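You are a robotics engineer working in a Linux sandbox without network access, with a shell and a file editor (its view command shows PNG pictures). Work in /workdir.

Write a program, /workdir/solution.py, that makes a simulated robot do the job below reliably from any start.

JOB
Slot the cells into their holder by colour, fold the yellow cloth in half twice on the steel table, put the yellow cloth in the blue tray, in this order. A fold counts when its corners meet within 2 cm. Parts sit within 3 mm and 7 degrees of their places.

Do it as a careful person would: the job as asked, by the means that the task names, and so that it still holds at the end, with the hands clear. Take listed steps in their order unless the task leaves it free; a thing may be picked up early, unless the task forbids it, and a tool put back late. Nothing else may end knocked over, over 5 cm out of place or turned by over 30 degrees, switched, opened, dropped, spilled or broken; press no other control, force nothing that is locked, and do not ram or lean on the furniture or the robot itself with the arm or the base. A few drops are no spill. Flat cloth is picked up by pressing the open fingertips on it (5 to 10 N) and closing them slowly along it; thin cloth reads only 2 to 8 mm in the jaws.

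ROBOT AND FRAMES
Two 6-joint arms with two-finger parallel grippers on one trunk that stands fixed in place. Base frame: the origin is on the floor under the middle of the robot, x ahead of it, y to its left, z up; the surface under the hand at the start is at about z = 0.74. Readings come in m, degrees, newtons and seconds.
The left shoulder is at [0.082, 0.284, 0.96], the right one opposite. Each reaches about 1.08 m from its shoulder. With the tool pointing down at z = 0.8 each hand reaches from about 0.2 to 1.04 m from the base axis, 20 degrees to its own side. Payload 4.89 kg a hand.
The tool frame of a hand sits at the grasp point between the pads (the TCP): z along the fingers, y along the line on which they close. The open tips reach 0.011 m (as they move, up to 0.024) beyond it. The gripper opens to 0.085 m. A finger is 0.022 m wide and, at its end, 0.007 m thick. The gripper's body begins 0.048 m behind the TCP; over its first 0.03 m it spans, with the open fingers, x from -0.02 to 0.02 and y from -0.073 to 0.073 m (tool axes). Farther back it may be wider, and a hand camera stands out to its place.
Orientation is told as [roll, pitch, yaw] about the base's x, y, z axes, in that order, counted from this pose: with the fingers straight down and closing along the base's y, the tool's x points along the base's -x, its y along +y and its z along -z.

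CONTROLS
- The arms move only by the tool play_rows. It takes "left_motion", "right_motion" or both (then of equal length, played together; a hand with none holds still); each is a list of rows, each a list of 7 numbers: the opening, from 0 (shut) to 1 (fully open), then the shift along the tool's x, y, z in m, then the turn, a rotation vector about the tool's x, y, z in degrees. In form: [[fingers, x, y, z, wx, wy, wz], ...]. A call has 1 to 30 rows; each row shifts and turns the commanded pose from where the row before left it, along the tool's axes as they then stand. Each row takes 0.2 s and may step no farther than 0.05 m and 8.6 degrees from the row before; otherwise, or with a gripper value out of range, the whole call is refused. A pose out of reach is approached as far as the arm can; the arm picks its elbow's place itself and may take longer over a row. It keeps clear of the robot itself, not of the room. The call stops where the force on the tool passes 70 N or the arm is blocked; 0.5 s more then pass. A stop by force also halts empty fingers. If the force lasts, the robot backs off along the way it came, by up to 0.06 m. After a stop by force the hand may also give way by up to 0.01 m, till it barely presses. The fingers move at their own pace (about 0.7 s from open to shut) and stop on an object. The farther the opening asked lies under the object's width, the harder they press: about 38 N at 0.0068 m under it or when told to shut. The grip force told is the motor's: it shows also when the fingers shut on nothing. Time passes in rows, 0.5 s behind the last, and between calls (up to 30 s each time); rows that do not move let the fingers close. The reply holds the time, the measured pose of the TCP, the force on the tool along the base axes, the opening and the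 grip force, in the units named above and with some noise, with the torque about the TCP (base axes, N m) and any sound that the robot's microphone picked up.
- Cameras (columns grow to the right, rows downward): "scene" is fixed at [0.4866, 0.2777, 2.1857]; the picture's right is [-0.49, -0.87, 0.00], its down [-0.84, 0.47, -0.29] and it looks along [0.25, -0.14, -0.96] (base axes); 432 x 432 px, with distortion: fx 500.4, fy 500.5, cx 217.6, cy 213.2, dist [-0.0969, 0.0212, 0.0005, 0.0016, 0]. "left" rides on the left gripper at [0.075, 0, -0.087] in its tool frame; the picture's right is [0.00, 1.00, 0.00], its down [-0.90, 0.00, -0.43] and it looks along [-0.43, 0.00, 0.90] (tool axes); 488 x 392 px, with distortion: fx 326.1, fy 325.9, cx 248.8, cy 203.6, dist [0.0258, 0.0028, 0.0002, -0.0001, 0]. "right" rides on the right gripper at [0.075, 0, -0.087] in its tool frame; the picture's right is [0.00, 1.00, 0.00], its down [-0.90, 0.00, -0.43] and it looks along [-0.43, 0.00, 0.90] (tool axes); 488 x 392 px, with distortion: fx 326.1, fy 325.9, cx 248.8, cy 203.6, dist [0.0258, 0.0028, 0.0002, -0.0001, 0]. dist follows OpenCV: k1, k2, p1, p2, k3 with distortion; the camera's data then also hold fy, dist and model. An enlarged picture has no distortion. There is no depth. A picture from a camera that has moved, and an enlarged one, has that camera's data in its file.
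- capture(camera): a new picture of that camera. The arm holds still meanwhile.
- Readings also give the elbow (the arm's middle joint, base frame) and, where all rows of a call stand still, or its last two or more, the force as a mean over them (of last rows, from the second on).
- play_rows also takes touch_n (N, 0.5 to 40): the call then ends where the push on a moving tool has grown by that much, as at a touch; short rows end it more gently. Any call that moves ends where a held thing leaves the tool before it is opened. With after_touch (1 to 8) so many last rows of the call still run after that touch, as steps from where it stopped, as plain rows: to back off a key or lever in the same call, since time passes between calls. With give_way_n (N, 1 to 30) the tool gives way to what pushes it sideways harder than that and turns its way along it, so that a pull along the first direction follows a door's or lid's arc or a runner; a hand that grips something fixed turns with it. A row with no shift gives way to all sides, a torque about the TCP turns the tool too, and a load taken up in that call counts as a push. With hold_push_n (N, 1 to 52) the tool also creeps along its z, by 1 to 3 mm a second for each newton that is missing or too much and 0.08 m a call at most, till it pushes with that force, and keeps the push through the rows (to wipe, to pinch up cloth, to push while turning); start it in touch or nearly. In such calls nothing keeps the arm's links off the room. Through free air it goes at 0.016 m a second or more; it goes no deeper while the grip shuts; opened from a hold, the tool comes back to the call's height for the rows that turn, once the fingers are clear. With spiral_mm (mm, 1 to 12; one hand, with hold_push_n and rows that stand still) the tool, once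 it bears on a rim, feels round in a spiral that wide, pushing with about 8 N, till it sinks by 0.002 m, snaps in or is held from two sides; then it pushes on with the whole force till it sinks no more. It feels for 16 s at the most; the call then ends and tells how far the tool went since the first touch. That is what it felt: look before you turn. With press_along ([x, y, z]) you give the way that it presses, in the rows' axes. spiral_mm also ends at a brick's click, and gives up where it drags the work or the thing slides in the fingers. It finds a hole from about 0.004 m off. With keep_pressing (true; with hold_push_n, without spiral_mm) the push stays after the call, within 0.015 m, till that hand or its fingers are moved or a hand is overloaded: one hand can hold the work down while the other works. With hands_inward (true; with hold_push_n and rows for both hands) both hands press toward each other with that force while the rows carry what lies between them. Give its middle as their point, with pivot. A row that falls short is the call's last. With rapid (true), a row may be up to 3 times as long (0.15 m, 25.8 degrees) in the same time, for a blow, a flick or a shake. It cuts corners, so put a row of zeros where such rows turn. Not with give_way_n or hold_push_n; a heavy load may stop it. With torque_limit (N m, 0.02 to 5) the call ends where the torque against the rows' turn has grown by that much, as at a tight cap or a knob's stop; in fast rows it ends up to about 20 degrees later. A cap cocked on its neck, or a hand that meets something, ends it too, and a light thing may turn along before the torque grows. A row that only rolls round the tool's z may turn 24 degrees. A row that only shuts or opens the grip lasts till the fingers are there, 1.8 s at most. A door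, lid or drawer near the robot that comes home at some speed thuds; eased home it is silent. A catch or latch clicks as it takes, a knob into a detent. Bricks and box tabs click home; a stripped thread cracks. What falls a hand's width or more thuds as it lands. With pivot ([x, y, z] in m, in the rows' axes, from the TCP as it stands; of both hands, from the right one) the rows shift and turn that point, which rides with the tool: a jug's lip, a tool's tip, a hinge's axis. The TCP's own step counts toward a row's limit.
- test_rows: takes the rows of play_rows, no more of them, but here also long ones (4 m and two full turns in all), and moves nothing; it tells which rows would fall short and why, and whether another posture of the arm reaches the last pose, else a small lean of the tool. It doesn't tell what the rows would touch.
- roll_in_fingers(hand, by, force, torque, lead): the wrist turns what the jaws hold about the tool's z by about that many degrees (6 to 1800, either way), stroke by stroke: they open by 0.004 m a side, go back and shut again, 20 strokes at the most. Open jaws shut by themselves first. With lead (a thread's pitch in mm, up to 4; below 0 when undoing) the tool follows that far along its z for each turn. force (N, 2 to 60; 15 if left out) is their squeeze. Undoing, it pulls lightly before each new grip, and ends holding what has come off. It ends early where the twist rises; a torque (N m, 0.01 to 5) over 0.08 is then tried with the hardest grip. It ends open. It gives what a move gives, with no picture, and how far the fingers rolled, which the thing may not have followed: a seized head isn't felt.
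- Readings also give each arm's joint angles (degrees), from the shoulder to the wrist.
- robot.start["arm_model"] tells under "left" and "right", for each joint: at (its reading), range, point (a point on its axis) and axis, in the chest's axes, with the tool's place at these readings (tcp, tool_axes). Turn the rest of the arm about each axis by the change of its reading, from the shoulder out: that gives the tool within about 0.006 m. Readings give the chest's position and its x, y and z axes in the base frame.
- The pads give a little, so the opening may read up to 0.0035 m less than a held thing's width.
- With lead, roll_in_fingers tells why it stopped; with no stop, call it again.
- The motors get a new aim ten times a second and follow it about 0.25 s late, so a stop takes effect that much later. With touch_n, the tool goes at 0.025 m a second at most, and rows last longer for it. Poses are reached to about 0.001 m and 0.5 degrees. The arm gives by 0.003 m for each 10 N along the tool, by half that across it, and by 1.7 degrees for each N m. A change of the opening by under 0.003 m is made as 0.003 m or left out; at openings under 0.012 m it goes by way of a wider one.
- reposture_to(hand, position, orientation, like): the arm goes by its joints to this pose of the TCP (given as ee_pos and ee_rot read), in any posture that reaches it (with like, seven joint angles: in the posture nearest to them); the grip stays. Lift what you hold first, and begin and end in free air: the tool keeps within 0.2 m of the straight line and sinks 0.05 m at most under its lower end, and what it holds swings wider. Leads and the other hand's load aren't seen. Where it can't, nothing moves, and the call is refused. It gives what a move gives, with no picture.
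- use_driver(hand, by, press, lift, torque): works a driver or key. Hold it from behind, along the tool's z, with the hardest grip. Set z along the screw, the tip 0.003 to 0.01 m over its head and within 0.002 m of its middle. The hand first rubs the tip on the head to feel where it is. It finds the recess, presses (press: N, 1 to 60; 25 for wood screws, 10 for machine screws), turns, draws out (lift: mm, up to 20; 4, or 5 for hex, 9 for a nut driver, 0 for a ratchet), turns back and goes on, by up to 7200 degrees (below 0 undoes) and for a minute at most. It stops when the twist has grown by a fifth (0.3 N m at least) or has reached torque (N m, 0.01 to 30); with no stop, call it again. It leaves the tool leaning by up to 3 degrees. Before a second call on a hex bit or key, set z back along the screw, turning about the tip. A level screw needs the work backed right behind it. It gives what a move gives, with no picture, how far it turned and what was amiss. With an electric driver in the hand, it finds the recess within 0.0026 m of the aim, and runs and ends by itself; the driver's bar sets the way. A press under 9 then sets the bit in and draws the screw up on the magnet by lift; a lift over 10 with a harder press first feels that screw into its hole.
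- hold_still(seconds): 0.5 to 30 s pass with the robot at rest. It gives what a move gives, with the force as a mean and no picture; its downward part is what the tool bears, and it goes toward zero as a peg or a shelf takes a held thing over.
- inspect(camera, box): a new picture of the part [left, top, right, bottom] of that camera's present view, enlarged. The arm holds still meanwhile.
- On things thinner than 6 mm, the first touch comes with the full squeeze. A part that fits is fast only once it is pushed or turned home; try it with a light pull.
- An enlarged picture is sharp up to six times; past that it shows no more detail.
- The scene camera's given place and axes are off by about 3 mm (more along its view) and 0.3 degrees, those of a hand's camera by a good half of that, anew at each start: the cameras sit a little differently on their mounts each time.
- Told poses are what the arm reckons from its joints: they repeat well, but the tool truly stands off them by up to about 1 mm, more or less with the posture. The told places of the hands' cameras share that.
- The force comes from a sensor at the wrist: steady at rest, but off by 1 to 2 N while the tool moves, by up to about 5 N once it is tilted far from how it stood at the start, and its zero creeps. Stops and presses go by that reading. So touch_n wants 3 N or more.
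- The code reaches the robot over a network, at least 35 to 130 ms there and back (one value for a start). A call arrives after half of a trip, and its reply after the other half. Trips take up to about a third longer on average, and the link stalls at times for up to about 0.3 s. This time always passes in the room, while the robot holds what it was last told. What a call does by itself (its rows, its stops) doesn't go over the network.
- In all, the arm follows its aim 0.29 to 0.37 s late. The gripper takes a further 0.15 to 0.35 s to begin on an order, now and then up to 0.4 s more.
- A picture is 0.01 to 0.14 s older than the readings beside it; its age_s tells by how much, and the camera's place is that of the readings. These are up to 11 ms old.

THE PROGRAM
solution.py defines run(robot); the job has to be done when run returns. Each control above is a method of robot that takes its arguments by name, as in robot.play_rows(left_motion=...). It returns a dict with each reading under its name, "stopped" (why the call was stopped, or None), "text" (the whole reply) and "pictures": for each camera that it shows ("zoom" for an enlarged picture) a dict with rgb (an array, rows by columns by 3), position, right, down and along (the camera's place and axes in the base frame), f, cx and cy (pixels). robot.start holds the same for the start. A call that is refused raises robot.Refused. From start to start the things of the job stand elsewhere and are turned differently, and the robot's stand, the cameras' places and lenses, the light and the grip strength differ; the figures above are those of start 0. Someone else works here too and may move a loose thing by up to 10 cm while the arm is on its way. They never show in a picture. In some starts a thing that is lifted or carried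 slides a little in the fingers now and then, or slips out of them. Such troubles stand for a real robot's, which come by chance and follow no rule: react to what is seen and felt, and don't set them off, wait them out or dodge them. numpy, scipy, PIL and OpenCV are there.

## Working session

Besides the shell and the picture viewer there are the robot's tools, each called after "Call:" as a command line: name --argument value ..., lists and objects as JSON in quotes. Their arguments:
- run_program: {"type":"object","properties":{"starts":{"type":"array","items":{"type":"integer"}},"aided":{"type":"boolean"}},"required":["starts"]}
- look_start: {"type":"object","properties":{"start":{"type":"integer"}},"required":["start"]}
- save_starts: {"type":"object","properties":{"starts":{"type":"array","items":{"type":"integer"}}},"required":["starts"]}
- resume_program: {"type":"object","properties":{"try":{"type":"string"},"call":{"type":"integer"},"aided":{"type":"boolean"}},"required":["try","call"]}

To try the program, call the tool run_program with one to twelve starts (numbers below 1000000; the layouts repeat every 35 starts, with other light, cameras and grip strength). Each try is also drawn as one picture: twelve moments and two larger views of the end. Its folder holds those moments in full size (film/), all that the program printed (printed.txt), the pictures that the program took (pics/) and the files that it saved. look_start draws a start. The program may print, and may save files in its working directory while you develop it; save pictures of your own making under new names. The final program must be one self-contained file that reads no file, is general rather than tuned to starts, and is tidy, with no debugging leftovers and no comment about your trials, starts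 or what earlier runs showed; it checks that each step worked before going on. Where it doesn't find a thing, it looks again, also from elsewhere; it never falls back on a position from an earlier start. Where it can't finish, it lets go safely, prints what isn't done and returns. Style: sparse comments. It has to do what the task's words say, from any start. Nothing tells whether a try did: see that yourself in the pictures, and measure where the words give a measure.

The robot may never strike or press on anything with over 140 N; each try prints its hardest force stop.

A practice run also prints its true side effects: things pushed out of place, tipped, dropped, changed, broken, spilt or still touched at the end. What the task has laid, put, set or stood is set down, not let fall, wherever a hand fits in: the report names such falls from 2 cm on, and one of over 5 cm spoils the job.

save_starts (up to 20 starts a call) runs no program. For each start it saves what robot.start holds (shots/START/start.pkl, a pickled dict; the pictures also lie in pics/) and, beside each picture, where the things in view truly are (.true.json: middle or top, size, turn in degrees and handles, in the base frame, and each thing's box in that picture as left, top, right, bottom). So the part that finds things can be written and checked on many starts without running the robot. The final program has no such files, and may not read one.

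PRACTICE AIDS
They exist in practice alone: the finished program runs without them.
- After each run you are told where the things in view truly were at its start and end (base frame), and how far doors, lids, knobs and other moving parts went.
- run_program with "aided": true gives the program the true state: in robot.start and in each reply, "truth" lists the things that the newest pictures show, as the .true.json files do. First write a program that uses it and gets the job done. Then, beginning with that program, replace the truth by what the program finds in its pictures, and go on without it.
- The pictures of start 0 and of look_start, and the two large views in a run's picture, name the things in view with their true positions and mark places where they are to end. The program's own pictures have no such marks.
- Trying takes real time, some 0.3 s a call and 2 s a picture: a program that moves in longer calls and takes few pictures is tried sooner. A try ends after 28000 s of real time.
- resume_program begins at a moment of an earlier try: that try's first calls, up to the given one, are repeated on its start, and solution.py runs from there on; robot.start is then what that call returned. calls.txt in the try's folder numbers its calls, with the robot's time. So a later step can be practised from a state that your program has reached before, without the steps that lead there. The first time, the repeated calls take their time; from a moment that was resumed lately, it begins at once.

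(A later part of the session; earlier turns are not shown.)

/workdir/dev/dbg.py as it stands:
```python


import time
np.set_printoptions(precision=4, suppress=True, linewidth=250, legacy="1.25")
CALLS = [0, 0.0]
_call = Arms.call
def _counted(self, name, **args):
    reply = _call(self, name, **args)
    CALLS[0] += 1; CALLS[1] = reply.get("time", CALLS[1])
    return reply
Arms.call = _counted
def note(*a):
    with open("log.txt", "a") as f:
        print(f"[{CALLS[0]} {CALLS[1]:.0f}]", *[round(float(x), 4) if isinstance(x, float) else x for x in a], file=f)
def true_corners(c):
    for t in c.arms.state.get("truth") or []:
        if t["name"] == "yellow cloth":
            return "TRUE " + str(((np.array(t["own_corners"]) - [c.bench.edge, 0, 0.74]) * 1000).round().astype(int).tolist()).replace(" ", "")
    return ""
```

View /workdir/view/a.png

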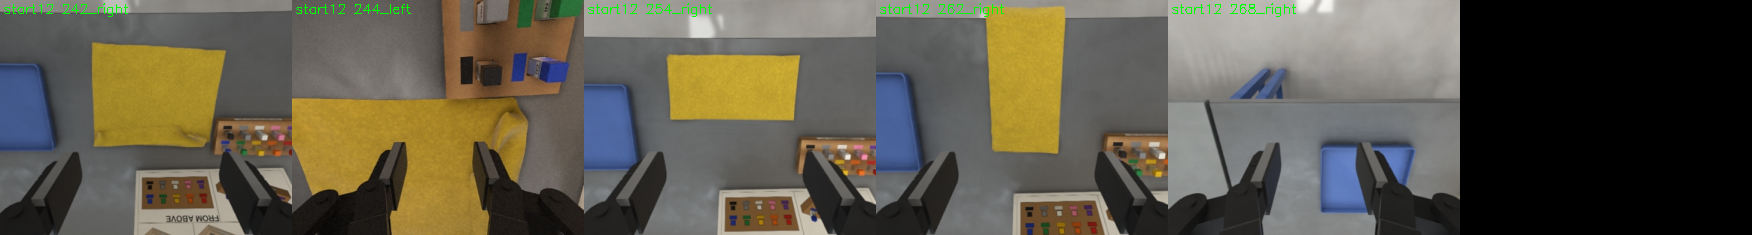

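```bash
cd /workdir && ls -la . src dev runs | head -120 && wc -l src/*.py && cat build.sh
```

```text
.:
total 112
drwxr-xr-x 10 agent agent  4096 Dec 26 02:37 .
drwxr-xr-x 22 root  root   4096 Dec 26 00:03 ..
drwxr-xr-x  2 agent agent  4096 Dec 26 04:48 __pycache__
-rwxr-xr-x  1 agent agent   239 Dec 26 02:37 build.sh
drwxr-xr-x  2 agent agent  4096 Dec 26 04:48 dev
drwxr-xr-x  2 agent agent  4096 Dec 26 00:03 pics
drwxr-xr-x 78 agent agent  4096 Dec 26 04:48 runs
drwxr-xr-x 37 agent agent  4096 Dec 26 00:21 shots
-rw-r--r--  1 agent agent 68235 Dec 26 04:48 solution.py
drwxr-xr-x  2 agent agent  4096 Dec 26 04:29 src
drwxr-xr-x  3 agent agent  4096 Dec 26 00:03 start0
drwxr-xr-x  2 agent agent  4096 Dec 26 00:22 view

dev:
total 168
drwxr-xr-x  2 agent agent  4096 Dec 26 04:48 .
drwxr-xr-x 10 agent agent  4096 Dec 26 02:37 ..
-rw-r--r--  1 agent agent   267 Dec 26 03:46 clothonly.py
-rw-r--r--  1 agent agent  1742 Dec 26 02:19 d1.py
-rw-r--r--  1 agent agent  1364 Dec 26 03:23 data.py
-rw-r--r--  1 agent agent   729 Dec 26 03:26 dbg.py
-rw-r--r--  1 agent agent  1182 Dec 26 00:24 e1.py
-rw-r--r--  1 agent agent  3199 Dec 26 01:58 e10.py
-rw-r--r--  1 agent agent   633 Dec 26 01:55 e11.py
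-rw-r--r--  1 agent agent  4031 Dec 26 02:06 e12.py
-rw-r--r--  1 agent agent  1590 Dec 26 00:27 e2.py
-rw-r--r--  1 agent agent  1997 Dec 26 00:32 e3.py
-rw-r--r--  1 agent agent  2045 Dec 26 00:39 e4.py
-rw-r--r--  1 agent agent  4285 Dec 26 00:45 e5.py
-rw-r--r--  1 agent agent  1403 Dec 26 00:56 e6.py
-rw-r--r--  1 agent agent  1585 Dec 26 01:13 e7.py
-rw-r--r--  1 agent agent  3452 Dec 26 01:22 e8.py
-rw-r--r--  1 agent agent  2126 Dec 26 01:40 e9.py
-rw-r--r--  1 agent agent  4506 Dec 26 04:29 e_outline_v1.py
-rw-r--r--  1 agent agent 18033 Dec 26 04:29 f_cloth_v1.py
-rw-r--r--  1 agent agent   390 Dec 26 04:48 full.py
-rw-r--r--  1 agent agent  1337 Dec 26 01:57 kin.py
-rw-r--r--  1 agent agent   802 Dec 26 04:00 late.py
-rw-r--r--  1 agent agent  2126 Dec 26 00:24 lib0.py
-rw-r--r--  1 agent agent  5096 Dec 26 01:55 lib1.py
-rwxr-xr-x  1 agent agent   119 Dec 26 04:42 log.sh
-rw-r--r--  1 agent agent   878 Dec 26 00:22 mont.py
-rw-r--r--  1 agent agent  2040 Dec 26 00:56 pre.py
-rw-r--r--  1 agent agent   948 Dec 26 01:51 pre2.py
-rw-r--r--  1 agent agent   765 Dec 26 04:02 resume.py
-rw-r--r--  1 agent agent   953 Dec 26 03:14 t1.py
-rw-r--r--  1 agent agent   707 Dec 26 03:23 truth.py
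-rw-r--r--  1 agent agent  1712 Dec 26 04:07 x1.py
-rw-r--r--  1 agent agent   335 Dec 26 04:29 x2.py
-rw-r--r--  1 agent agent   838 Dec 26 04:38 x3.py

runs:
total 312
drwxr-xr-x 78 agent agent 4096 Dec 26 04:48 .
drwxr-xr-x 10 agent agent 4096 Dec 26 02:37 ..
drwxr-xr-x  3 agent agent 4096 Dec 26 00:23 003_start27
drwxr-xr-x  4 agent agent 4096 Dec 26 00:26 004_start1
drwxr-xr-x  4 agent agent 4096 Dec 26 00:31 005_start1
drwxr-xr-x  4 agent agent 4096 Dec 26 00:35 006_start10
drwxr-xr-x  4 agent agent 4096 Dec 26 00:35 006_start5
drwxr-xr-x  4 agent agent 4096 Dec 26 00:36 006_start7
drwxr-xr-x  4 agent agent 4096 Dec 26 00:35 006_start9
drwxr-xr-x  4 agent agent 4096 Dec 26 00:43 007_start1
drwxr-xr-x  4 agent agent 4096 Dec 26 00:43 007_start11
drwxr-xr-x  4 agent agent 4096 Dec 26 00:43 007_start22
drwxr-xr-x  4 agent agent 4096 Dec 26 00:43 007_start30
drwxr-xr-x  4 agent agent 4096 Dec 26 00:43 007_start8
drwxr-xr-x  4 agent agent 4096 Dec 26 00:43 007_start9
drwxr-xr-x  4 agent agent 4096 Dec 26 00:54 008_start1
drwxr-xr-x  4 agent agent 4096 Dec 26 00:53 008_start11
drwxr-xr-x  4 agent agent 4096 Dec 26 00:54 008_start22
drwxr-xr-x  4 agent agent 4096 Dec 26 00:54 008_start8
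drwxr-xr-x  4 agent agent 4096 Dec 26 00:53 008_start9
drwxr-xr-x  4 agent agent 4096 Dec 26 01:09 009_start1
drwxr-xr-x  4 agent agent 4096 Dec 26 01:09 009_start11
drwxr-xr-x  4 agent agent 4096 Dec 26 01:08 009_start22
drwxr-xr-x  4 agent agent 4096 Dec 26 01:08 009_start30
drwxr-xr-x  4 agent agent 4096 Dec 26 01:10 009_start8
drwxr-xr-x  4 agent agent 4096 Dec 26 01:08 009_start9
drwxr-xr-x  4 agent agent 4096 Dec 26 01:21 010_start9
drwxr-xr-x  4 agent agent 4096 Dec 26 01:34 011_start1
drwxr-xr-x  4 agent agent 4096 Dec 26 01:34 011_start11
drwxr-xr-x  4 agent agent 4096 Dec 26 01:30 011_start22
drwxr-xr-x  4 agent agent 4096 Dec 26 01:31 011_start30
drwxr-xr-x  4 agent agent 4096 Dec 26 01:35 011_start8
drwxr-xr-x  4 agent agent 4096 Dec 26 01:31 011_start9
drwxr-xr-x  4 agent agent 4096 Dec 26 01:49 012_start1
drwxr-xr-x  4 agent agent 4096 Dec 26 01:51 013_start1
drwxr-xr-x  4 agent agent 4096 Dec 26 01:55 014_start1
drwxr-xr-x  4 agent agent 4096 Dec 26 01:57 015_start1
drwxr-xr-x  4 agent agent 4096 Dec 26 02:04 016_start1
drwxr-xr-x  4 agent agent 4096 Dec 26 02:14 017_start1
drwxr-xr-x  4 agent agent 4096 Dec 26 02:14 017_start11
drwxr-xr-x  4 agent agent 4096 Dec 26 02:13 017_start22
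drwxr-xr-x  4 agent agent 4096 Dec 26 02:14 017_start30
drwxr-xr-x  4 agent agent 4096 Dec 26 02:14 017_start8
drwxr-xr-x  4 agent agent 4096 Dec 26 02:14 017_start9
drwxr-xr-x  4 agent agent 4096 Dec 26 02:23 018_start0
drwxr-xr-x  4 agent agent 4096 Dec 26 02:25 018_start12
drwxr-xr-x  4 agent agent 4096 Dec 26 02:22 018_start18
drwxr-xr-x  4 agent agent 4096 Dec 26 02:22 018_start19
drwxr-xr-x  4 agent agent 4096 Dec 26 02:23 018_start2
drwxr-xr-x  4 agent agent 4096 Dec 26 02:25 018_start20
drwxr-xr-x  4 agent agent 4096 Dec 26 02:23 018_start26
drwxr-xr-x  4 agent agent 4096 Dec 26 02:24 018_start27
drwxr-xr-x  4 agent agent 4096 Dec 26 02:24 018_start3
drwxr-xr-x  4 agent agent 4096 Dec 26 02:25 018_start33
drwxr-xr-x  4 agent agent 4096 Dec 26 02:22 018_start4
drwxr-xr-x  4 agent agent 4096 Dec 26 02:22 018_start6
drwxr-xr-x  4 agent agent 4096 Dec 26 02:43 019_start12
drwxr-xr-x  4 agent agent 4096 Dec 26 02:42 019_start26
drwxr-xr-x  4 agent agent 4096 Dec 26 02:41 019_start3
drwxr-xr-x  4 agent agent 4096 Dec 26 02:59 020_start12
drwxr-xr-x  4 agent agent 4096 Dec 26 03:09 020_start19
drwxr-xr-x  4 agent agent 4096 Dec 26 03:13 020_start26
drwxr-xr-x  4 agent agent 4096 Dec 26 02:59 020_start3
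drwxr-xr-x  4 agent agent 4096 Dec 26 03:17 021_start12
drwxr-xr-x  4 agent agent 4096 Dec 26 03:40 022_start1
  273 src/a_base.py
  249 src/b_sight.py
   94 src/c_bench.py
  301 src/d_cells.py
   90 src/e_outline.py
  337 src/f_cloth.py
    8 src/z_run.py
 1352 total
#!/bin/bash
# build.sh [final | extra files...]
cd /workdir
if [ "$1" = final ]; then cat src/*.py | grep -v '#dbg$' > solution.py; else cat src/*.py dev/dbg.py "$@" > solution.py; fi
python3 -m py_compile solution.py && wc -l solution.py
```

```bash
cd /workdir && cat src/a_base.py && cat src/z_run.py
```

```text
"""Slots the cells into their holder, folds the cloth twice and lays it in the tray."""
import itertools

import cv2
import numpy as np
from scipy import ndimage
from scipy.optimize import linear_sum_assignment, minimize
from scipy.spatial.transform import Rotation

HANDS = ("left", "right")
SIDE = {"left": 1, "right": -1}
UP = np.array([0.0, 0.0, 1.0])
OPEN = 0.085


class Trouble(Exception):
    """A step did not work."""


# ---------------------------------------------------------------- geometry

def unit(v):
    return np.asarray(v, float) / np.linalg.norm(v)


def heading(degrees):
    return np.array([np.cos(np.radians(degrees)), np.sin(np.radians(degrees))])


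def bearing(v):
    return float(np.degrees(np.arctan2(v[1], v[0])))


def wrap(degrees, period=360):
    return (degrees + period / 2) % period - period / 2


def across(v):
    return np.array([-v[1], v[0]])


def at(xy, z):
    xy = np.asarray(xy, float)[..., :2]
    return np.concatenate([xy, np.broadcast_to(z, xy.shape[:-1])[..., None]], -1)


def turn(axis, degrees):
    return Rotation.from_euler(axis, degrees, degrees=True).as_matrix()


def downward(yaw=0.0, lean=0.0):
    """Fingers down; a positive lean takes the wrist toward the camera's side."""
    return turn("z", yaw) @ turn("y", -lean) @ np.diag([-1.0, 1.0, -1.0])


def forward(hand, dip, yaw=0.0, toe=0.0):
    """Fingers ahead and dipped, one above the other, the camera on the outer side."""
    s = SIDE[hand]
    return turn("z", yaw) @ turn("y", dip) @ turn("z", -s * toe) @ turn("y", -90) @ downward(-90 * s)


def tip_length(width):
    f = width / OPEN
    return 0.0245 - 0.0135 * f * (0.2 + 0.8 * f)


def by_tips(point, rot, width=0.0):
    """The pose that puts the middle of the fingertips at the point."""
    return np.asarray(point, float) - rot[:, 2] * tip_length(width), rot


# ---------------------------------------------------------------- pictures

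# Columns: brightness, red over green, yellow over blue; all of logarithms.
TONES = np.array([[1 / 3, 1, 0.5], [1 / 3, -1, 0.5], [1 / 3, 0, -1]], np.float32)


def read(image, pixels):
    flat = np.asarray(pixels, np.float32).reshape(-1, 2)
    padded = np.pad(flat, ((0, -len(flat) % 512), (0, 0))).reshape(-1, 512, 2)
    got = cv2.remap(image, padded, None, cv2.INTER_LINEAR, borderMode=cv2.BORDER_REPLICATE)
    return got.reshape(-1, *image.shape[2:])[:len(flat)].reshape(np.shape(pixels)[:-1] + image.shape[2:])


class View:
    """A picture with its camera."""

    def __init__(self, picture, fingers=False):
        self.tones = np.log(np.asarray(picture["rgb"], np.float32) + 6) @ TONES
        self.origin = np.array(picture["position"], float)
        self.axes = np.array([picture["right"], picture["down"], picture["along"]], float)
        self.focal = np.array([picture["f"], picture.get("fy", picture["f"])], float)
        self.centre = np.array([picture["cx"], picture["cy"]], float)
        self.dist = np.zeros(5) if picture.get("dist") is None else np.array(picture["dist"], float)
        self.size = np.array(self.tones.shape[1::-1])
        self.fingers = fingers

    def slopes(self, points):
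        c = (np.asarray(points, float) - self.origin) @ self.axes.T
        return np.clip(c[..., :2] / np.maximum(c[..., 2:], 1e-3), -1.5, 1.5)

    def project(self, points):
        n = self.slopes(points)
        x, y = n[..., 0], n[..., 1]
        k1, k2, p1, p2, k3 = self.dist
        r = x * x + y * y
        bent = np.stack([x * k + 2 * p1 * x * y + p2 * (r + 2 * x * x),
                         y * k + 2 * p2 * x * y + p1 * (r + 2 * y * y)], -1)
        return bent * self.focal + self.centre

    def on_plane(self, pixels, z):
        n = ((np.asarray(pixels, float) - self.centre) / self.focal).reshape(-1, 1, 2)
        n = cv2.undistortPoints(n, np.eye(3), self.dist).reshape(-1, 2)
        rays = at(n, 1.0) @ self.axes
        return self.origin + rays * ((z - self.origin[2]) / rays[:, 2:])

    def shows(self, points):
        px = self.project(points)
        inside = ((px >= 1) & (px <= self.size - 2)).all(-1)
        if self.fingers:
            n = self.slopes(points)
            inside &= (n[..., 1] < 0.085) | (np.abs(n[..., 0]) < 0.3)
        return inside

    def sample(self, points):
        return read(self.tones, self.project(points))

    def scale(self, point):
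        """Pixels to the metre at the point."""
        return self.focal[0] / np.linalg.norm(point - self.origin)


class Grid:
    """A regular grid on a level plane; rows run along x, columns along y."""

    def __init__(self, low, high, step):
        self.low, self.step = np.array(low, float), step
        shape = np.ceil((np.array(high) - self.low) / step).astype(int)
        self.xy = self.low + step * np.stack(np.meshgrid(*map(np.arange, shape), indexing="ij"), -1)

    def picture(self, view, z):
        points = at(self.xy, z)
        return view.sample(points), view.shows(points)

    def place(self, index):
        return self.low + self.step * np.asarray(index, float)

    def index(self, xy):
        return np.round((np.asarray(xy)[..., :2] - self.low) / self.step).astype(int)


# ---------------------------------------------------------------- the robot

class Arms:
    """Moves the hands through poses in the base frame."""

    def __init__(self, robot):
        self.robot = robot
        self.state = dict(robot.start)
        self.opening = {h: min(OPEN, self.width(h)) for h in HANDS}
        self.model = robot.start["arm_model"]
        self.first = {h: (self.pose(h), View(robot.start["pictures"][h])) for h in HANDS}

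    def call(self, name, **args):
        reply = getattr(self.robot, name)(**args)
        self.state.update(reply)
        return reply

    def pose(self, hand):
        tilt = turn("xyz", self.state[hand + "_ee_rot"])
        return np.array(self.state[hand + "_ee_pos"], float), tilt @ downward()

    def width(self, hand):
        return self.state[hand + "_gripper_width"]

    def force(self, hand):
        return np.array(self.state[hand + "_contact_force"], float)

    def joints(self, hand, position, rot):
        """The stretch left in the arm (m) and the angles of its first and last wrist joint."""
        s = SIDE[hand]
        base = np.array(self.model[hand]["point"][0]) + self.state["chest position"]
        wrist = position - 0.242 * rot[:, 2] - base
        swing = np.arctan2(wrist[1], wrist[0]) + s * np.arcsin(min(1.0, 0.134 / np.hypot(*wrist[:2])))
        out = np.array([np.cos(swing), np.sin(swing), 0.0])
        link = unit(np.cross(rot[:, 2], np.cross(UP, out)))
        reach = wrist - 0.1 * link
        span = np.hypot(reach @ out, reach[2])
        elbow = np.arccos(np.clip((span ** 2 - 0.425 ** 2 - 0.392 ** 2) / (2 * 0.425 * 0.392), -1, 1))
        shoulder = np.arctan2(reach @ out, reach[2]) - np.arctan2(0.392 * np.sin(elbow), 0.425 + 0.392 * np.cos(elbow))
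        bend = shoulder + elbow + np.pi / 2 - np.arctan2(link @ out, link[2])
        roll = s * np.arctan2(-rot[:, 1] @ link, -rot[:, 0] @ link)
        return 0.817 - span, np.degrees(bend), np.degrees(roll)

    def reaches(self, hand, position, rot, spare=0.012):
        slack, bend, roll = self.joints(hand, position, rot)
        return spare < slack < 0.6 and bend < 270 and abs(roll) < 168

    def leg(self, hand, start, end):
        """The turn from one pose to another, rolling the way that the wrist allows."""
        (p0, r0), (p1, r1) = start, end
        z = r0.T @ r1[:, 2]
        axis = np.cross(UP, z)
        tilt = axis / max(np.linalg.norm(axis), 1e-9) * np.arctan2(np.linalg.norm(axis), z[2])
        rest = Rotation.from_rotvec(tilt).as_matrix().T @ r0.T @ r1
        roll = bearing(rest[:2, 0])

        def between(f, roll):
            return p0 + f * (p1 - p0), r0 @ Rotation.from_rotvec(f * tilt).as_matrix() @ turn("z", f * roll)

        mean = (self.joints(hand, p0, r0)[2] + self.joints(hand, p1, r1)[2]) / 2
        roll = min(roll, roll - np.copysign(360, roll),
                   key=lambda r: abs(self.joints(hand, *between(0.5, r))[2] - mean))
        return lambda f: between(f, roll), np.hypot(roll, np.degrees(np.linalg.norm(tilt)))

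    def move(self, *ways, step=0.045, swing=8.0, rest=0, **options):
        """Each way holds for some hands (position, rotation[, opening]); None keeps a part as it is."""
        hands = [h for h in HANDS if any(h in way for way in ways)]
        now = {h: self.pose(h) for h in hands}
        rows = {h: [] for h in hands}
        for way in ways:
            legs, count = {}, way.get("rows", 1)
            for h in hands:
                goal = way.get(h, (None, None))
                end = tuple(old if new is None else np.asarray(new, float) for old, new in zip(now[h], goal))
                if len(goal) > 2:
                    self.opening[h] = goal[2]
                legs[h], angle = self.leg(h, now[h], end)
                length = np.linalg.norm(end[0] - now[h][0])
                count = max(count, int(np.ceil(max(length / way.get("step", step), angle / swing))))
            for h, i in itertools.product(hands, range(count)):
                (p0, r0), now[h] = now[h], legs[h]((i + 1) / count)
                twist = Rotation.from_matrix(r0.T @ now[h][1]).as_rotvec(degrees=True)
                rows[h].append([self.opening[h] / OPEN, *(r0.T @ (now[h][0] - p0)), *twist])
        for h in hands:
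            rows[h] += [[self.opening[h] / OPEN] + [0.0] * 6] * rest
        for i in range(0, len(rows[hands[0]]), 30):
            motion = {h + "_motion": np.array(rows[h][i:i + 30]).tolist() for h in hands}
            reply = self.call("play_rows", **motion, **options)
            if reply["stopped"] and "touch_n" in options:
                return True
            if reply["stopped"]:
                raise Trouble(reply["stopped"])
        missed = max(np.linalg.norm(self.pose(h)[0] - now[h][0]) for h in hands)
        if missed > 0.012 and "hold_push_n" not in options:
            raise Trouble("a hand fell short of its goal")
        return False

    def look(self, hand, fingers=True):
        return View(self.call("capture", camera=hand)["pictures"][hand], fingers)

    def zoom(self, hand, point, radius):
        """An enlarged picture of what lies within the radius of the point."""
        position, rot = self.pose(hand)
        (p0, r0), whole = self.first[hand]
        seen = p0 + r0 @ rot.T @ (point - position)
        half = whole.focal[0] * radius / np.linalg.norm(seen - whole.origin) * whole.size / whole.size[1]
        half = np.clip(half, whole.size / 12, whole.size / 2 - 1)
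        middle = np.clip(whole.project(seen), half, whole.size - half)
        box = [int(round(v)) for v in (*(middle - half), *(middle + half))]
        return View(self.call("inspect", camera=hand, box=box)["pictures"]["zoom"])

    def viewpoint(self, hand, point, distance, yaw=0.0, lean=0.0):
        """A pose from which the point shows clear of the fingers; it leans more where reach is short."""
        (p0, r0), whole = self.first[hand]
        offset = r0.T @ (whole.origin - p0 + distance * unit(whole.axes[2] - 0.19 * whole.axes[1]))
        for extra in range(0, 45, 5):
            rot = downward(yaw, lean + extra)
            position = point - rot @ offset
            if self.reaches(hand, position, rot):
                return position, rot
        return None


def run(robot):
    arms = Arms(robot)
    bench = Bench(arms)
    bench.explore()
    Cells(arms, bench).slot_all()
    Cloth(arms, bench).fold_and_stow()
```

```bash
cd /workdir && cat src/f_cloth.py
```

```text
# ---------------------------------------------------------------- folding the cloth

PINCH = 0.045
OVERHANG = 0.025
INSET = 0.02


class Cloth:
    """Hand places are given from the table's edge (x) and its top (z)."""

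    def __init__(self, arms, bench):
        self.arms, self.bench = arms, bench
        self.middle = None
        self.folds = 0
        self.doubted = False

    def lane(self, half):
        """The y nearest the robot's middle where this half width fits between the tray and the holder."""
        low, high = self.bench.tray[0][1] + 0.113 + half, self.bench.holder[0][1] - HOLDER[1] / 2 - half
        return float(np.clip(0, low, high)) if low < high else (low + high) / 2

    def fold_and_stow(self):
        self.find()
        self.bench.feel_edge(self.bench.tray[0][1] + 0.1)
        for _ in range(8):
            try:
                outline = self.look()
                if self.folds == 2 and outline.is_oblong(SIZE / 2, SIZE / 2):
                    if self.stow(outline):
                        return
                elif self.folds == 1 and outline.is_oblong(SIZE / 2, SIZE):
                    self.second_fold(outline)
                else:
                    self.folds = 0
                    (self.first_fold if outline.halfway() else self.spread)(outline)
            except Trouble as trouble:
                print("Trying the cloth again:", trouble)
                note("TROUBLE", trouble)  #dbg
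                self.let_go()
        raise Trouble("the cloth is not folded and in the tray")

    def find(self):
        bench = self.bench
        for shift in ((0, -0.1, 0), (-0.1, 0, 0.08)):
            views = bench.overview(shift)
            bench.tray = find_tray(views, bench.top) or bench.tray
            found = outlines(vote(views, ROOM, bench.top, is_cloth), ROOM, opening=0.012)
            if found:
                self.middle = bounds(found[0])[0]
                return
        raise Trouble("the cloth is not in sight")

    def seen_in(self, view, middle, reach, rise=0.002):
        grid = Grid(middle - reach, middle + reach, 0.001)
        found = outlines(vote([view], grid, self.bench.top + rise, is_cloth), grid, 0.002, 0.002)
        return Outline(found[0]) if found and cv2.contourArea(found[0]) > 0.001 else None

    def look(self, distance=0.5):
        bench = self.bench
        self.arms.move({"left": (*bench.parked("left"), OPEN)})
        for _ in range(4):
            view = bench.view_of("right", at(self.middle, bench.top), distance, -10)
            outline = self.seen_in(view, self.middle, 0.3)
            if outline is None:
                self.find()
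                continue
            aimed, self.middle = self.middle, outline.middle
            note("look", outline.middle - [bench.edge, 0], outline.size, outline.yaw, outline.area / outline.size.prod(), true_corners(self))  #dbg
            if np.linalg.norm(aimed - outline.middle) < 0.05:
                return outline
        raise Trouble("the cloth is not in sight")

    def holding(self):
        return [h for h in HANDS if self.arms.opening[h] == 0 and self.arms.width(h) > 0.0006]

    def require(self, *hands):
        note("  widths", [self.arms.width(h) for h in hands])  #dbg
        if not set(hands) <= set(self.holding()):
            raise Trouble("it is not in the fingers")

    def pair(self, x, y, z, half, rots, yaw=0.0, opening=None):
        """Both hands side by side, their fingertips about the given middle."""
        middle, aside = np.array([self.bench.edge + x, y, self.bench.top + z]), at(heading(yaw + 90), 0.0) * half
        more = () if opening is None else (opening,)
        return {h: by_tips(middle + SIDE[h] * aside, turn("z", yaw) @ rots[h]) + more for h in HANDS}

    def pinch(self, outline, spots):
        """Each spot is a place and a hand's yaw."""
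        arms, top = self.arms, self.bench.top

        def over(z):
            return {h: (*by_tips(at(xy, top + z), downward(yaw)), PINCH) for h, (xy, yaw) in spots.items()}

        if not all(arms.reaches(h, *pose[:2], spare=0.003) for h, pose in over(0).items()):
            raise Trouble("it is out of reach")
        arms.move(over(0.14), over(0.075))
        hand, (xy, _) = next(iter(spots.items()))
        near = Grid(xy - 0.02, xy + 0.02, 0.002).xy.reshape(-1, 2)
        expected = [cv2.pointPolygonTest(np.float32(outline.points), tuple(p), False) > 0 for p in near]
        agreed = np.mean(is_cloth(arms.look(hand).sample(at(near, top + 0.002))) == expected)
        note("  agreed", agreed)  #dbg
        self.doubted = agreed < 0.7 and not self.doubted
        if self.doubted:
            raise Trouble("it has moved")
        arms.move(over(0.015))
        arms.move(over(0.002), step=0.005, touch_n=6)
        rows = [[f * PINCH / OPEN] + [0.0] * 6 for f in (1, *np.linspace(1, 0, 8), 0, 0)]
        arms.call("play_rows", **{h + "_motion": rows for h in spots}, hold_push_n=7)
        arms.opening.update({h: 0.0 for h in spots})
        self.require(*spots)
        return over

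    def corner_grip(self, outline, index, hand):
        """A pinch along the corner's bisector, and the yaw that then puts the jaws in the plane of the hanging cloth."""
        tip, s = outline[index], SIDE[hand]
        inward = unit(unit(outline[index - 25] - tip) + unit(outline[index + 25] - tip))
        point = tip + (PINCH / 2 + 0.002) * inward
        for final in (-90 * s, 90 * s):
            yaw = final + wrap(bearing(inward) + 45 * s) - 45 * s
            pose = by_tips(at(point, self.bench.top), downward(yaw))
            if abs(yaw) < 190 and self.arms.reaches(hand, *pose, spare=0.003) and abs(self.arms.joints(hand, *pose)[2] - self.arms.joints(hand, pose[0], downward(final))[2]) < 170:
                return point, yaw, final
        return None

    def spread(self, outline):
        """Takes two neighbouring corners, pulls their edge taut and draws the cloth over the table's edge."""
        arms, bench, y = self.arms, self.bench, self.lane(0.175)
        for mark, a, b in outline.hems():
            grips = {h: self.corner_grip(outline, i, h) for h, i in zip(HANDS, (a, b))}
            if all(grips.values()) and abs(bearing(outline[a] - outline[b]) - 90) < 65:
                break
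        else:
            raise Trouble("no two corners lie free")
        note("spread", mark, grips)  #dbg
        self.pinch(outline, {h: grip[:2] for h, grip in grips.items()})
        level = {h: downward(grip[2]) for h, grip in grips.items()}
        leaning = {h: turn("y", -20) @ rot for h, rot in level.items()}
        half = min(0.11, np.linalg.norm(grips["left"][0] - grips["right"][0]) / 2 + 0.015)
        arms.move({**{h: (arms.pose(h)[0] + 0.06 * UP, None) for h in HANDS}, "step": 0.02},
                  self.pair(0.06, y, 0.335, half, level), step=0.035)
        self.require(*HANDS)
        half = self.stretch()
        arms.move(self.pair(-0.05, y, 0.34, half, level), self.pair(-0.05, y, 0.18, half, level),
                  {**self.pair(0.13, y, 0.085, half, leaning), "step": 0.03},
                  {**self.pair(0.3, y, 0.018, half, leaning), "step": 0.03})
        self.require(*HANDS)
        arms.move({**{h: (None, None, 0.04) for h in HANDS}, "rows": 3}, self.pair(0.3, y, 0.12, half, leaning),
                  self.pair(0.2, y, 0.25, 0.2, level))
        self.middle = np.array([bench.edge + 0.16, y])

    def stretch(self):
        """Parts the hands till the edge between them is taut; gives half their distance."""
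        arms = self.arms
        for _ in range(24):
            pull = (arms.force("right") - arms.force("left"))[1] / 2
            half = (arms.pose("left")[0] - arms.pose("right")[0])[1] / 2
            if pull > 2.0 or half > SIZE / 2 - 0.005:
                break
            gain = 0.006 if pull < 0.7 else 0.002
            arms.move({h: (arms.pose(h)[0] + [0, SIDE[h] * gain, 0], None) for h in HANDS})
        note("  stretch", 2 * half, pull)  #dbg
        return half

    def first_fold(self, outline):
        """Lifts it by the middles of two sides, so that it hangs double, and lays it down again."""
        arms, y = self.arms, self.lane(0.175)
        middles, ahead = outline.halfway()
        spots = {h: (middles[h] - SIDE[h] * 0.016 * across(ahead), bearing(ahead) - 90 * SIDE[h]) for h in HANDS}
        note("first", spots)  #dbg
        over = self.pinch(outline, spots)
        rots, half = {h: downward(-90 * SIDE[h]) for h in HANDS}, SIZE / 2 - 0.012

        def lifted(z, step):
            return {**{h: pose[:2] for h, pose in over(z).items()}, "step": step}

        arms.move(lifted(0.035, 0.015), lifted(0.185, 0.03), self.pair(-0.03, y, 0.19, half, rots), step=0.035)
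        self.require(*HANDS)
        arms.move(*[self.pair(x, y, z, half, rots) for x, z in ((-0.03, 0.1), (0.09, 0.04), (0.18, 0.008))], step=0.025)
        self.require(*HANDS)
        arms.move({**{h: (None, None, 0.021) for h in HANDS}, "rows": 3},
                  {**self.pair(0.18, y, 0.11, half, rots), "step": 0.03}, self.pair(0.15, y, 0.25, 0.2, rots))
        self.folds, self.middle = 1, np.array([self.bench.edge + 0.11, y])

    def slide(self, start, yaw, end, angle, rise=0.0):
        """Presses the open fingertips on the folded cloth and moves it bodily."""
        arms, z = self.arms, self.bench.top + rise
        note("slide", start, yaw, end, angle)  #dbg
        arms.move({"right": (at(start, z + 0.07), downward(yaw), OPEN)}, {"right": (at(start, z + 0.017), None), "step": 0.02})
        arms.move({"right": (None, None), "rows": 3}, hold_push_n=4)
        arms.move({"right": (at(end, arms.pose("right")[0][2]), downward(yaw + angle * 1.02))}, step=0.015, swing=5, hold_push_n=4)
        arms.move({"right": (at(end, z + 0.07), None)}, step=0.03)
        self.middle = np.array(end)

    def scoop(self, spots, yaws):
        """Brings a finger under the overhanging cloth at each y and shuts the other one on it."""
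        arms, bench = self.arms, self.bench

        def under(x, z, width, opening):
            way = {}
            for h, y in spots.items():
                rot = yaws[h]
                tip = np.array([bench.edge - 0.003 + x, y, bench.top + z]) + rot[:, 1] * np.sign(rot[2, 1]) * width / 2
                way[h] = (*by_tips(tip, rot, width), opening)
            return way

        arms.move({h: ([bench.edge - 0.04, y + 0.09 * SIDE[h] * (len(spots) - 1), bench.top + 0.21], downward(-90 * SIDE[h]), 0.05)
                   for h, y in spots.items()})
        arms.move(under(-0.05, 0.04, 0.05, 0.05), under(-0.035, -0.03, 0.05, 0.05),
                  {**under(0.001, -0.03, 0.05, 0.05), "step": 0.02}, {**under(0, 0.002, 0.05, 0.05), "step": 0.01})
        widths = np.linspace(0.05, 0, 8)
        arms.move(*[under(0, 0.002, max(a, 0.003), b) for a, b in zip(widths, [*widths[1:], 0])], rest=2)
        self.require(*spots)

    def overhang(self, outline, yaw, length, y):
        """Slides the side that faces against the yaw over the table's edge; gives the ends of that side."""
        edge = self.bench.edge
        for tries in range(4):
            quad = outline.quad(yaw)
            sides = quad[[3, 2]] - quad[:2]
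            yaw = bearing(sides.sum(0))
            if tries == 0 and quad[:, 0].min() > edge:
                length = np.linalg.norm(sides, axis=1)[:, None]
            ends = quad[[3, 2]] - length * heading(yaw)
            note("  ends", ends - [edge, 0], yaw, np.ravel(length))  #dbg
            if np.abs(ends[:, 0] - edge + OVERHANG).max() < 0.005 and abs(ends[:, 1].mean() - y) < 0.025 and abs(yaw) < 2:
                return ends
            half = np.mean(length) / 2
            self.slide(ends.mean(0) + half * heading(yaw), yaw + 90 * (yaw < -45), [edge - OVERHANG + half, y], -yaw)
            outline, yaw = self.look(0.25 + 1.2 * half), 0.0
            if not outline.is_oblong(SIZE / 2, 2 * half):
                raise Trouble("it has lost its shape")
        raise Trouble("it does not slide into place")

    def second_fold(self, outline):
        """Turns the strip till one end overhangs, clamps that end and lays it back on the other."""
        arms, bench = self.arms, self.bench
        ends = self.overhang(outline, outline.yaw - 90 * (outline.size[1] > outline.size[0]), SIZE, self.lane(0.185))
        y, over, width = ends[:, 1].mean(), bench.edge - ends[:, 0], ends[0, 1] - ends[1, 1]
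        half = width / 2 - INSET

        def both(x, z, dip, y=y, **more):
            return self.pair(x, y, z, half, {h: forward(h, dip, toe=15) for h in HANDS}, **more)

        note("fold", y, over)  #dbg
        self.scoop({h: y + SIDE[h] * half for h in HANDS}, {h: forward(h, 26, toe=15) for h in HANDS})
        arms.move(both(0.01, 0.06, 45), both(0.04, 0.2, 70), both(0.01, 0.31, 90), both(-0.04, 0.31, 90), step=0.03)
        self.require(*HANDS)
        arms.move(both(-0.04, 0.2, 90), both(0.11, 0.13, 80), both(0.305, 0.05, 60), step=0.025)
        arms.move(both(0.21, 0.09, 60), both(0.1, 0.055, 70), step=0.02, rest=1)
        self.require(*HANDS)
        for z in (0.035, 0.018):
            corners = np.array([self.lower_corner(h, np.array([bench.edge + 0.04, y + SIDE[h] * width / 2])) for h in HANDS])
            tips = corners + (over[:, None] + 0.006) * across(unit(corners[1] - corners[0]))
            yaw = bearing(tips[0] - tips[1]) - 90
            x, y = tips.mean(0) - [bench.edge, 0]
            note("  corners", corners - [bench.edge, 0], yaw, x, y, true_corners(self))  #dbg
            if abs(yaw) > 25 or abs(np.linalg.norm(corners[0] - corners[1]) - width) > 0.02:
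                raise Trouble("its lower half does not lie flat")
            arms.move(both(x + (z - 0.018), z, 70, y, yaw=yaw), step=0.012, rest=1)
        arms.look("right"); note("  down", true_corners(self))  #dbg
        arms.move(*[both(x, z, 70, y, yaw=yaw, opening=w) for w in (0.017, 0.034, 0.051, 0.068)], rest=2)
        arms.look("right"); note("  opened", true_corners(self))  #dbg
        arms.move({**both(x - 0.005, 0.06, 70, y, yaw=yaw), "step": 0.02},
                  {h: ([bench.edge, y + SIDE[h] * 0.2, bench.top + 0.21], downward(-90 * SIDE[h]), OPEN) for h in HANDS})
        self.folds, self.middle = 2, corners.mean(0) + SIZE / 4 * heading(yaw)

    def lower_corner(self, hand, expected):
        outline = self.seen_in(self.arms.look(hand, fingers=False), expected, 0.09)
        if outline is None:
            raise Trouble("its lower half is not in sight")
        return outline[outline.farthest(heading(180 - 45 * SIDE[hand]))]

    def stow(self, outline):
        """Clamps the middle of the open side and lays the cloth in the tray."""
        arms, bench = self.arms, self.bench
        if np.abs(outline.middle - bench.tray[0]).max() < 0.11:
            return self.settle(outline)
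        x, y = self.overhang(outline, outline.yaw, SIZE / 2, self.lane(0.125)).mean(0)

        def one(point, dip, yaw=0.0, *opening):
            poses = (by_tips(point, forward("right", d, yaw)) for d in range(dip, 25, -5))
            pose = next((p for p in poses if arms.reaches("right", *p)), None)
            if pose is None:
                raise Trouble("the tray is out of reach")
            return {"right": pose + opening}

        self.scoop({"right": y}, {"right": forward("right", 26)})
        arms.move(*[one([bench.edge + x, y, bench.top + z], dip) for x, z, dip in ((0.01, 0.05, 45), (0.04, 0.13, 70), (0.06, 0.19, 90))],
                  step=0.025)
        arms.move(one(at(bench.tray[0], bench.top + 0.19), 90), step=0.03, rest=1)
        self.require("right")
        arms.look("right"); note("  hang", true_corners(self))  #dbg
        middle, yaw = bench.tray

        def along(s, z, dip, *opening):
            return one(at(middle + s * heading(yaw), bench.top + 0.004 + z), dip, yaw, *opening)

        end = bench.edge - x + 0.006 - SIZE / 4
        arms.move(along(0.085, 0.18, 90), along(0.085, 0.137, 90), step=0.025)
        arms.move(along(0.045, 0.1, 80), along(0, 0.055, 70), along(end, 0.016, 70), step=0.015)
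        arms.look("right"); note("  down", true_corners(self))  #dbg
        arms.move(*[along(end, 0.016, 70, w) for w in (0.017, 0.034, 0.051, 0.064)], rest=2)
        arms.move({**along(end, 0.066, 70), "step": 0.015}, {"right": (at(middle - [0.08, 0], bench.top + 0.22), downward(), OPEN)})
        self.middle = middle
        return False

    def settle(self, outline):
        """Whether the cloth lies clear of the tray's rim; if not, slides it to the middle."""
        middle, yaw = self.bench.tray
        note("settle", np.abs((outline.points - middle) @ turn("z", yaw)[:2, :2]).max())  #dbg
        if np.abs((outline.points - middle) @ turn("z", yaw)[:2, :2]).max() < 0.106:
            return True
        self.slide(outline.middle, outline.yaw, middle, wrap(yaw - outline.yaw, 90), 0.006)
        return False

    def let_go(self):
        """Lays down on the table whatever the hands still hold and takes them away."""
        arms, bench, held = self.arms, self.bench, self.holding()
        for h in HANDS:
            position = arms.pose(h)[0]
            if h not in held:
                back = 0.03 * (position[0] < bench.edge)
                arms.move({h: (position - [back, 0, 0], None, max(PINCH, arms.opening[h]))},
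                          {h: (at(position - [back, 0, 0], max(position[2], bench.top + 0.15)), None)}, {h: bench.parked(h)})
        if held:
            shift = self.lane(0.175) - np.mean([arms.pose(h)[0][1] for h in held])
            height = 0.45 if len(held) == 1 else 0.35
            now = {h: arms.pose(h)[0] for h in held}
            rots = {h: downward() if len(held) == 1 else arms.pose(h)[1] for h in held}
            arms.move({h: (at(now[h], bench.top + height), None) for h in held},
                      *[{h: ([bench.edge + x, now[h][1] + shift, bench.top + z], rots[h]) for h in held}
                        for x, z in ((0.03, height), (0.22, 0.05))], step=0.03)
            arms.move({**{h: (None, None, PINCH) for h in held}, "rows": 3},
                      {h: (arms.pose(h)[0] + 0.15 * UP, None) for h in held}, {h: bench.parked(h) for h in held})
            self.middle = np.array([bench.edge + 0.12, self.lane(0.175)])
```

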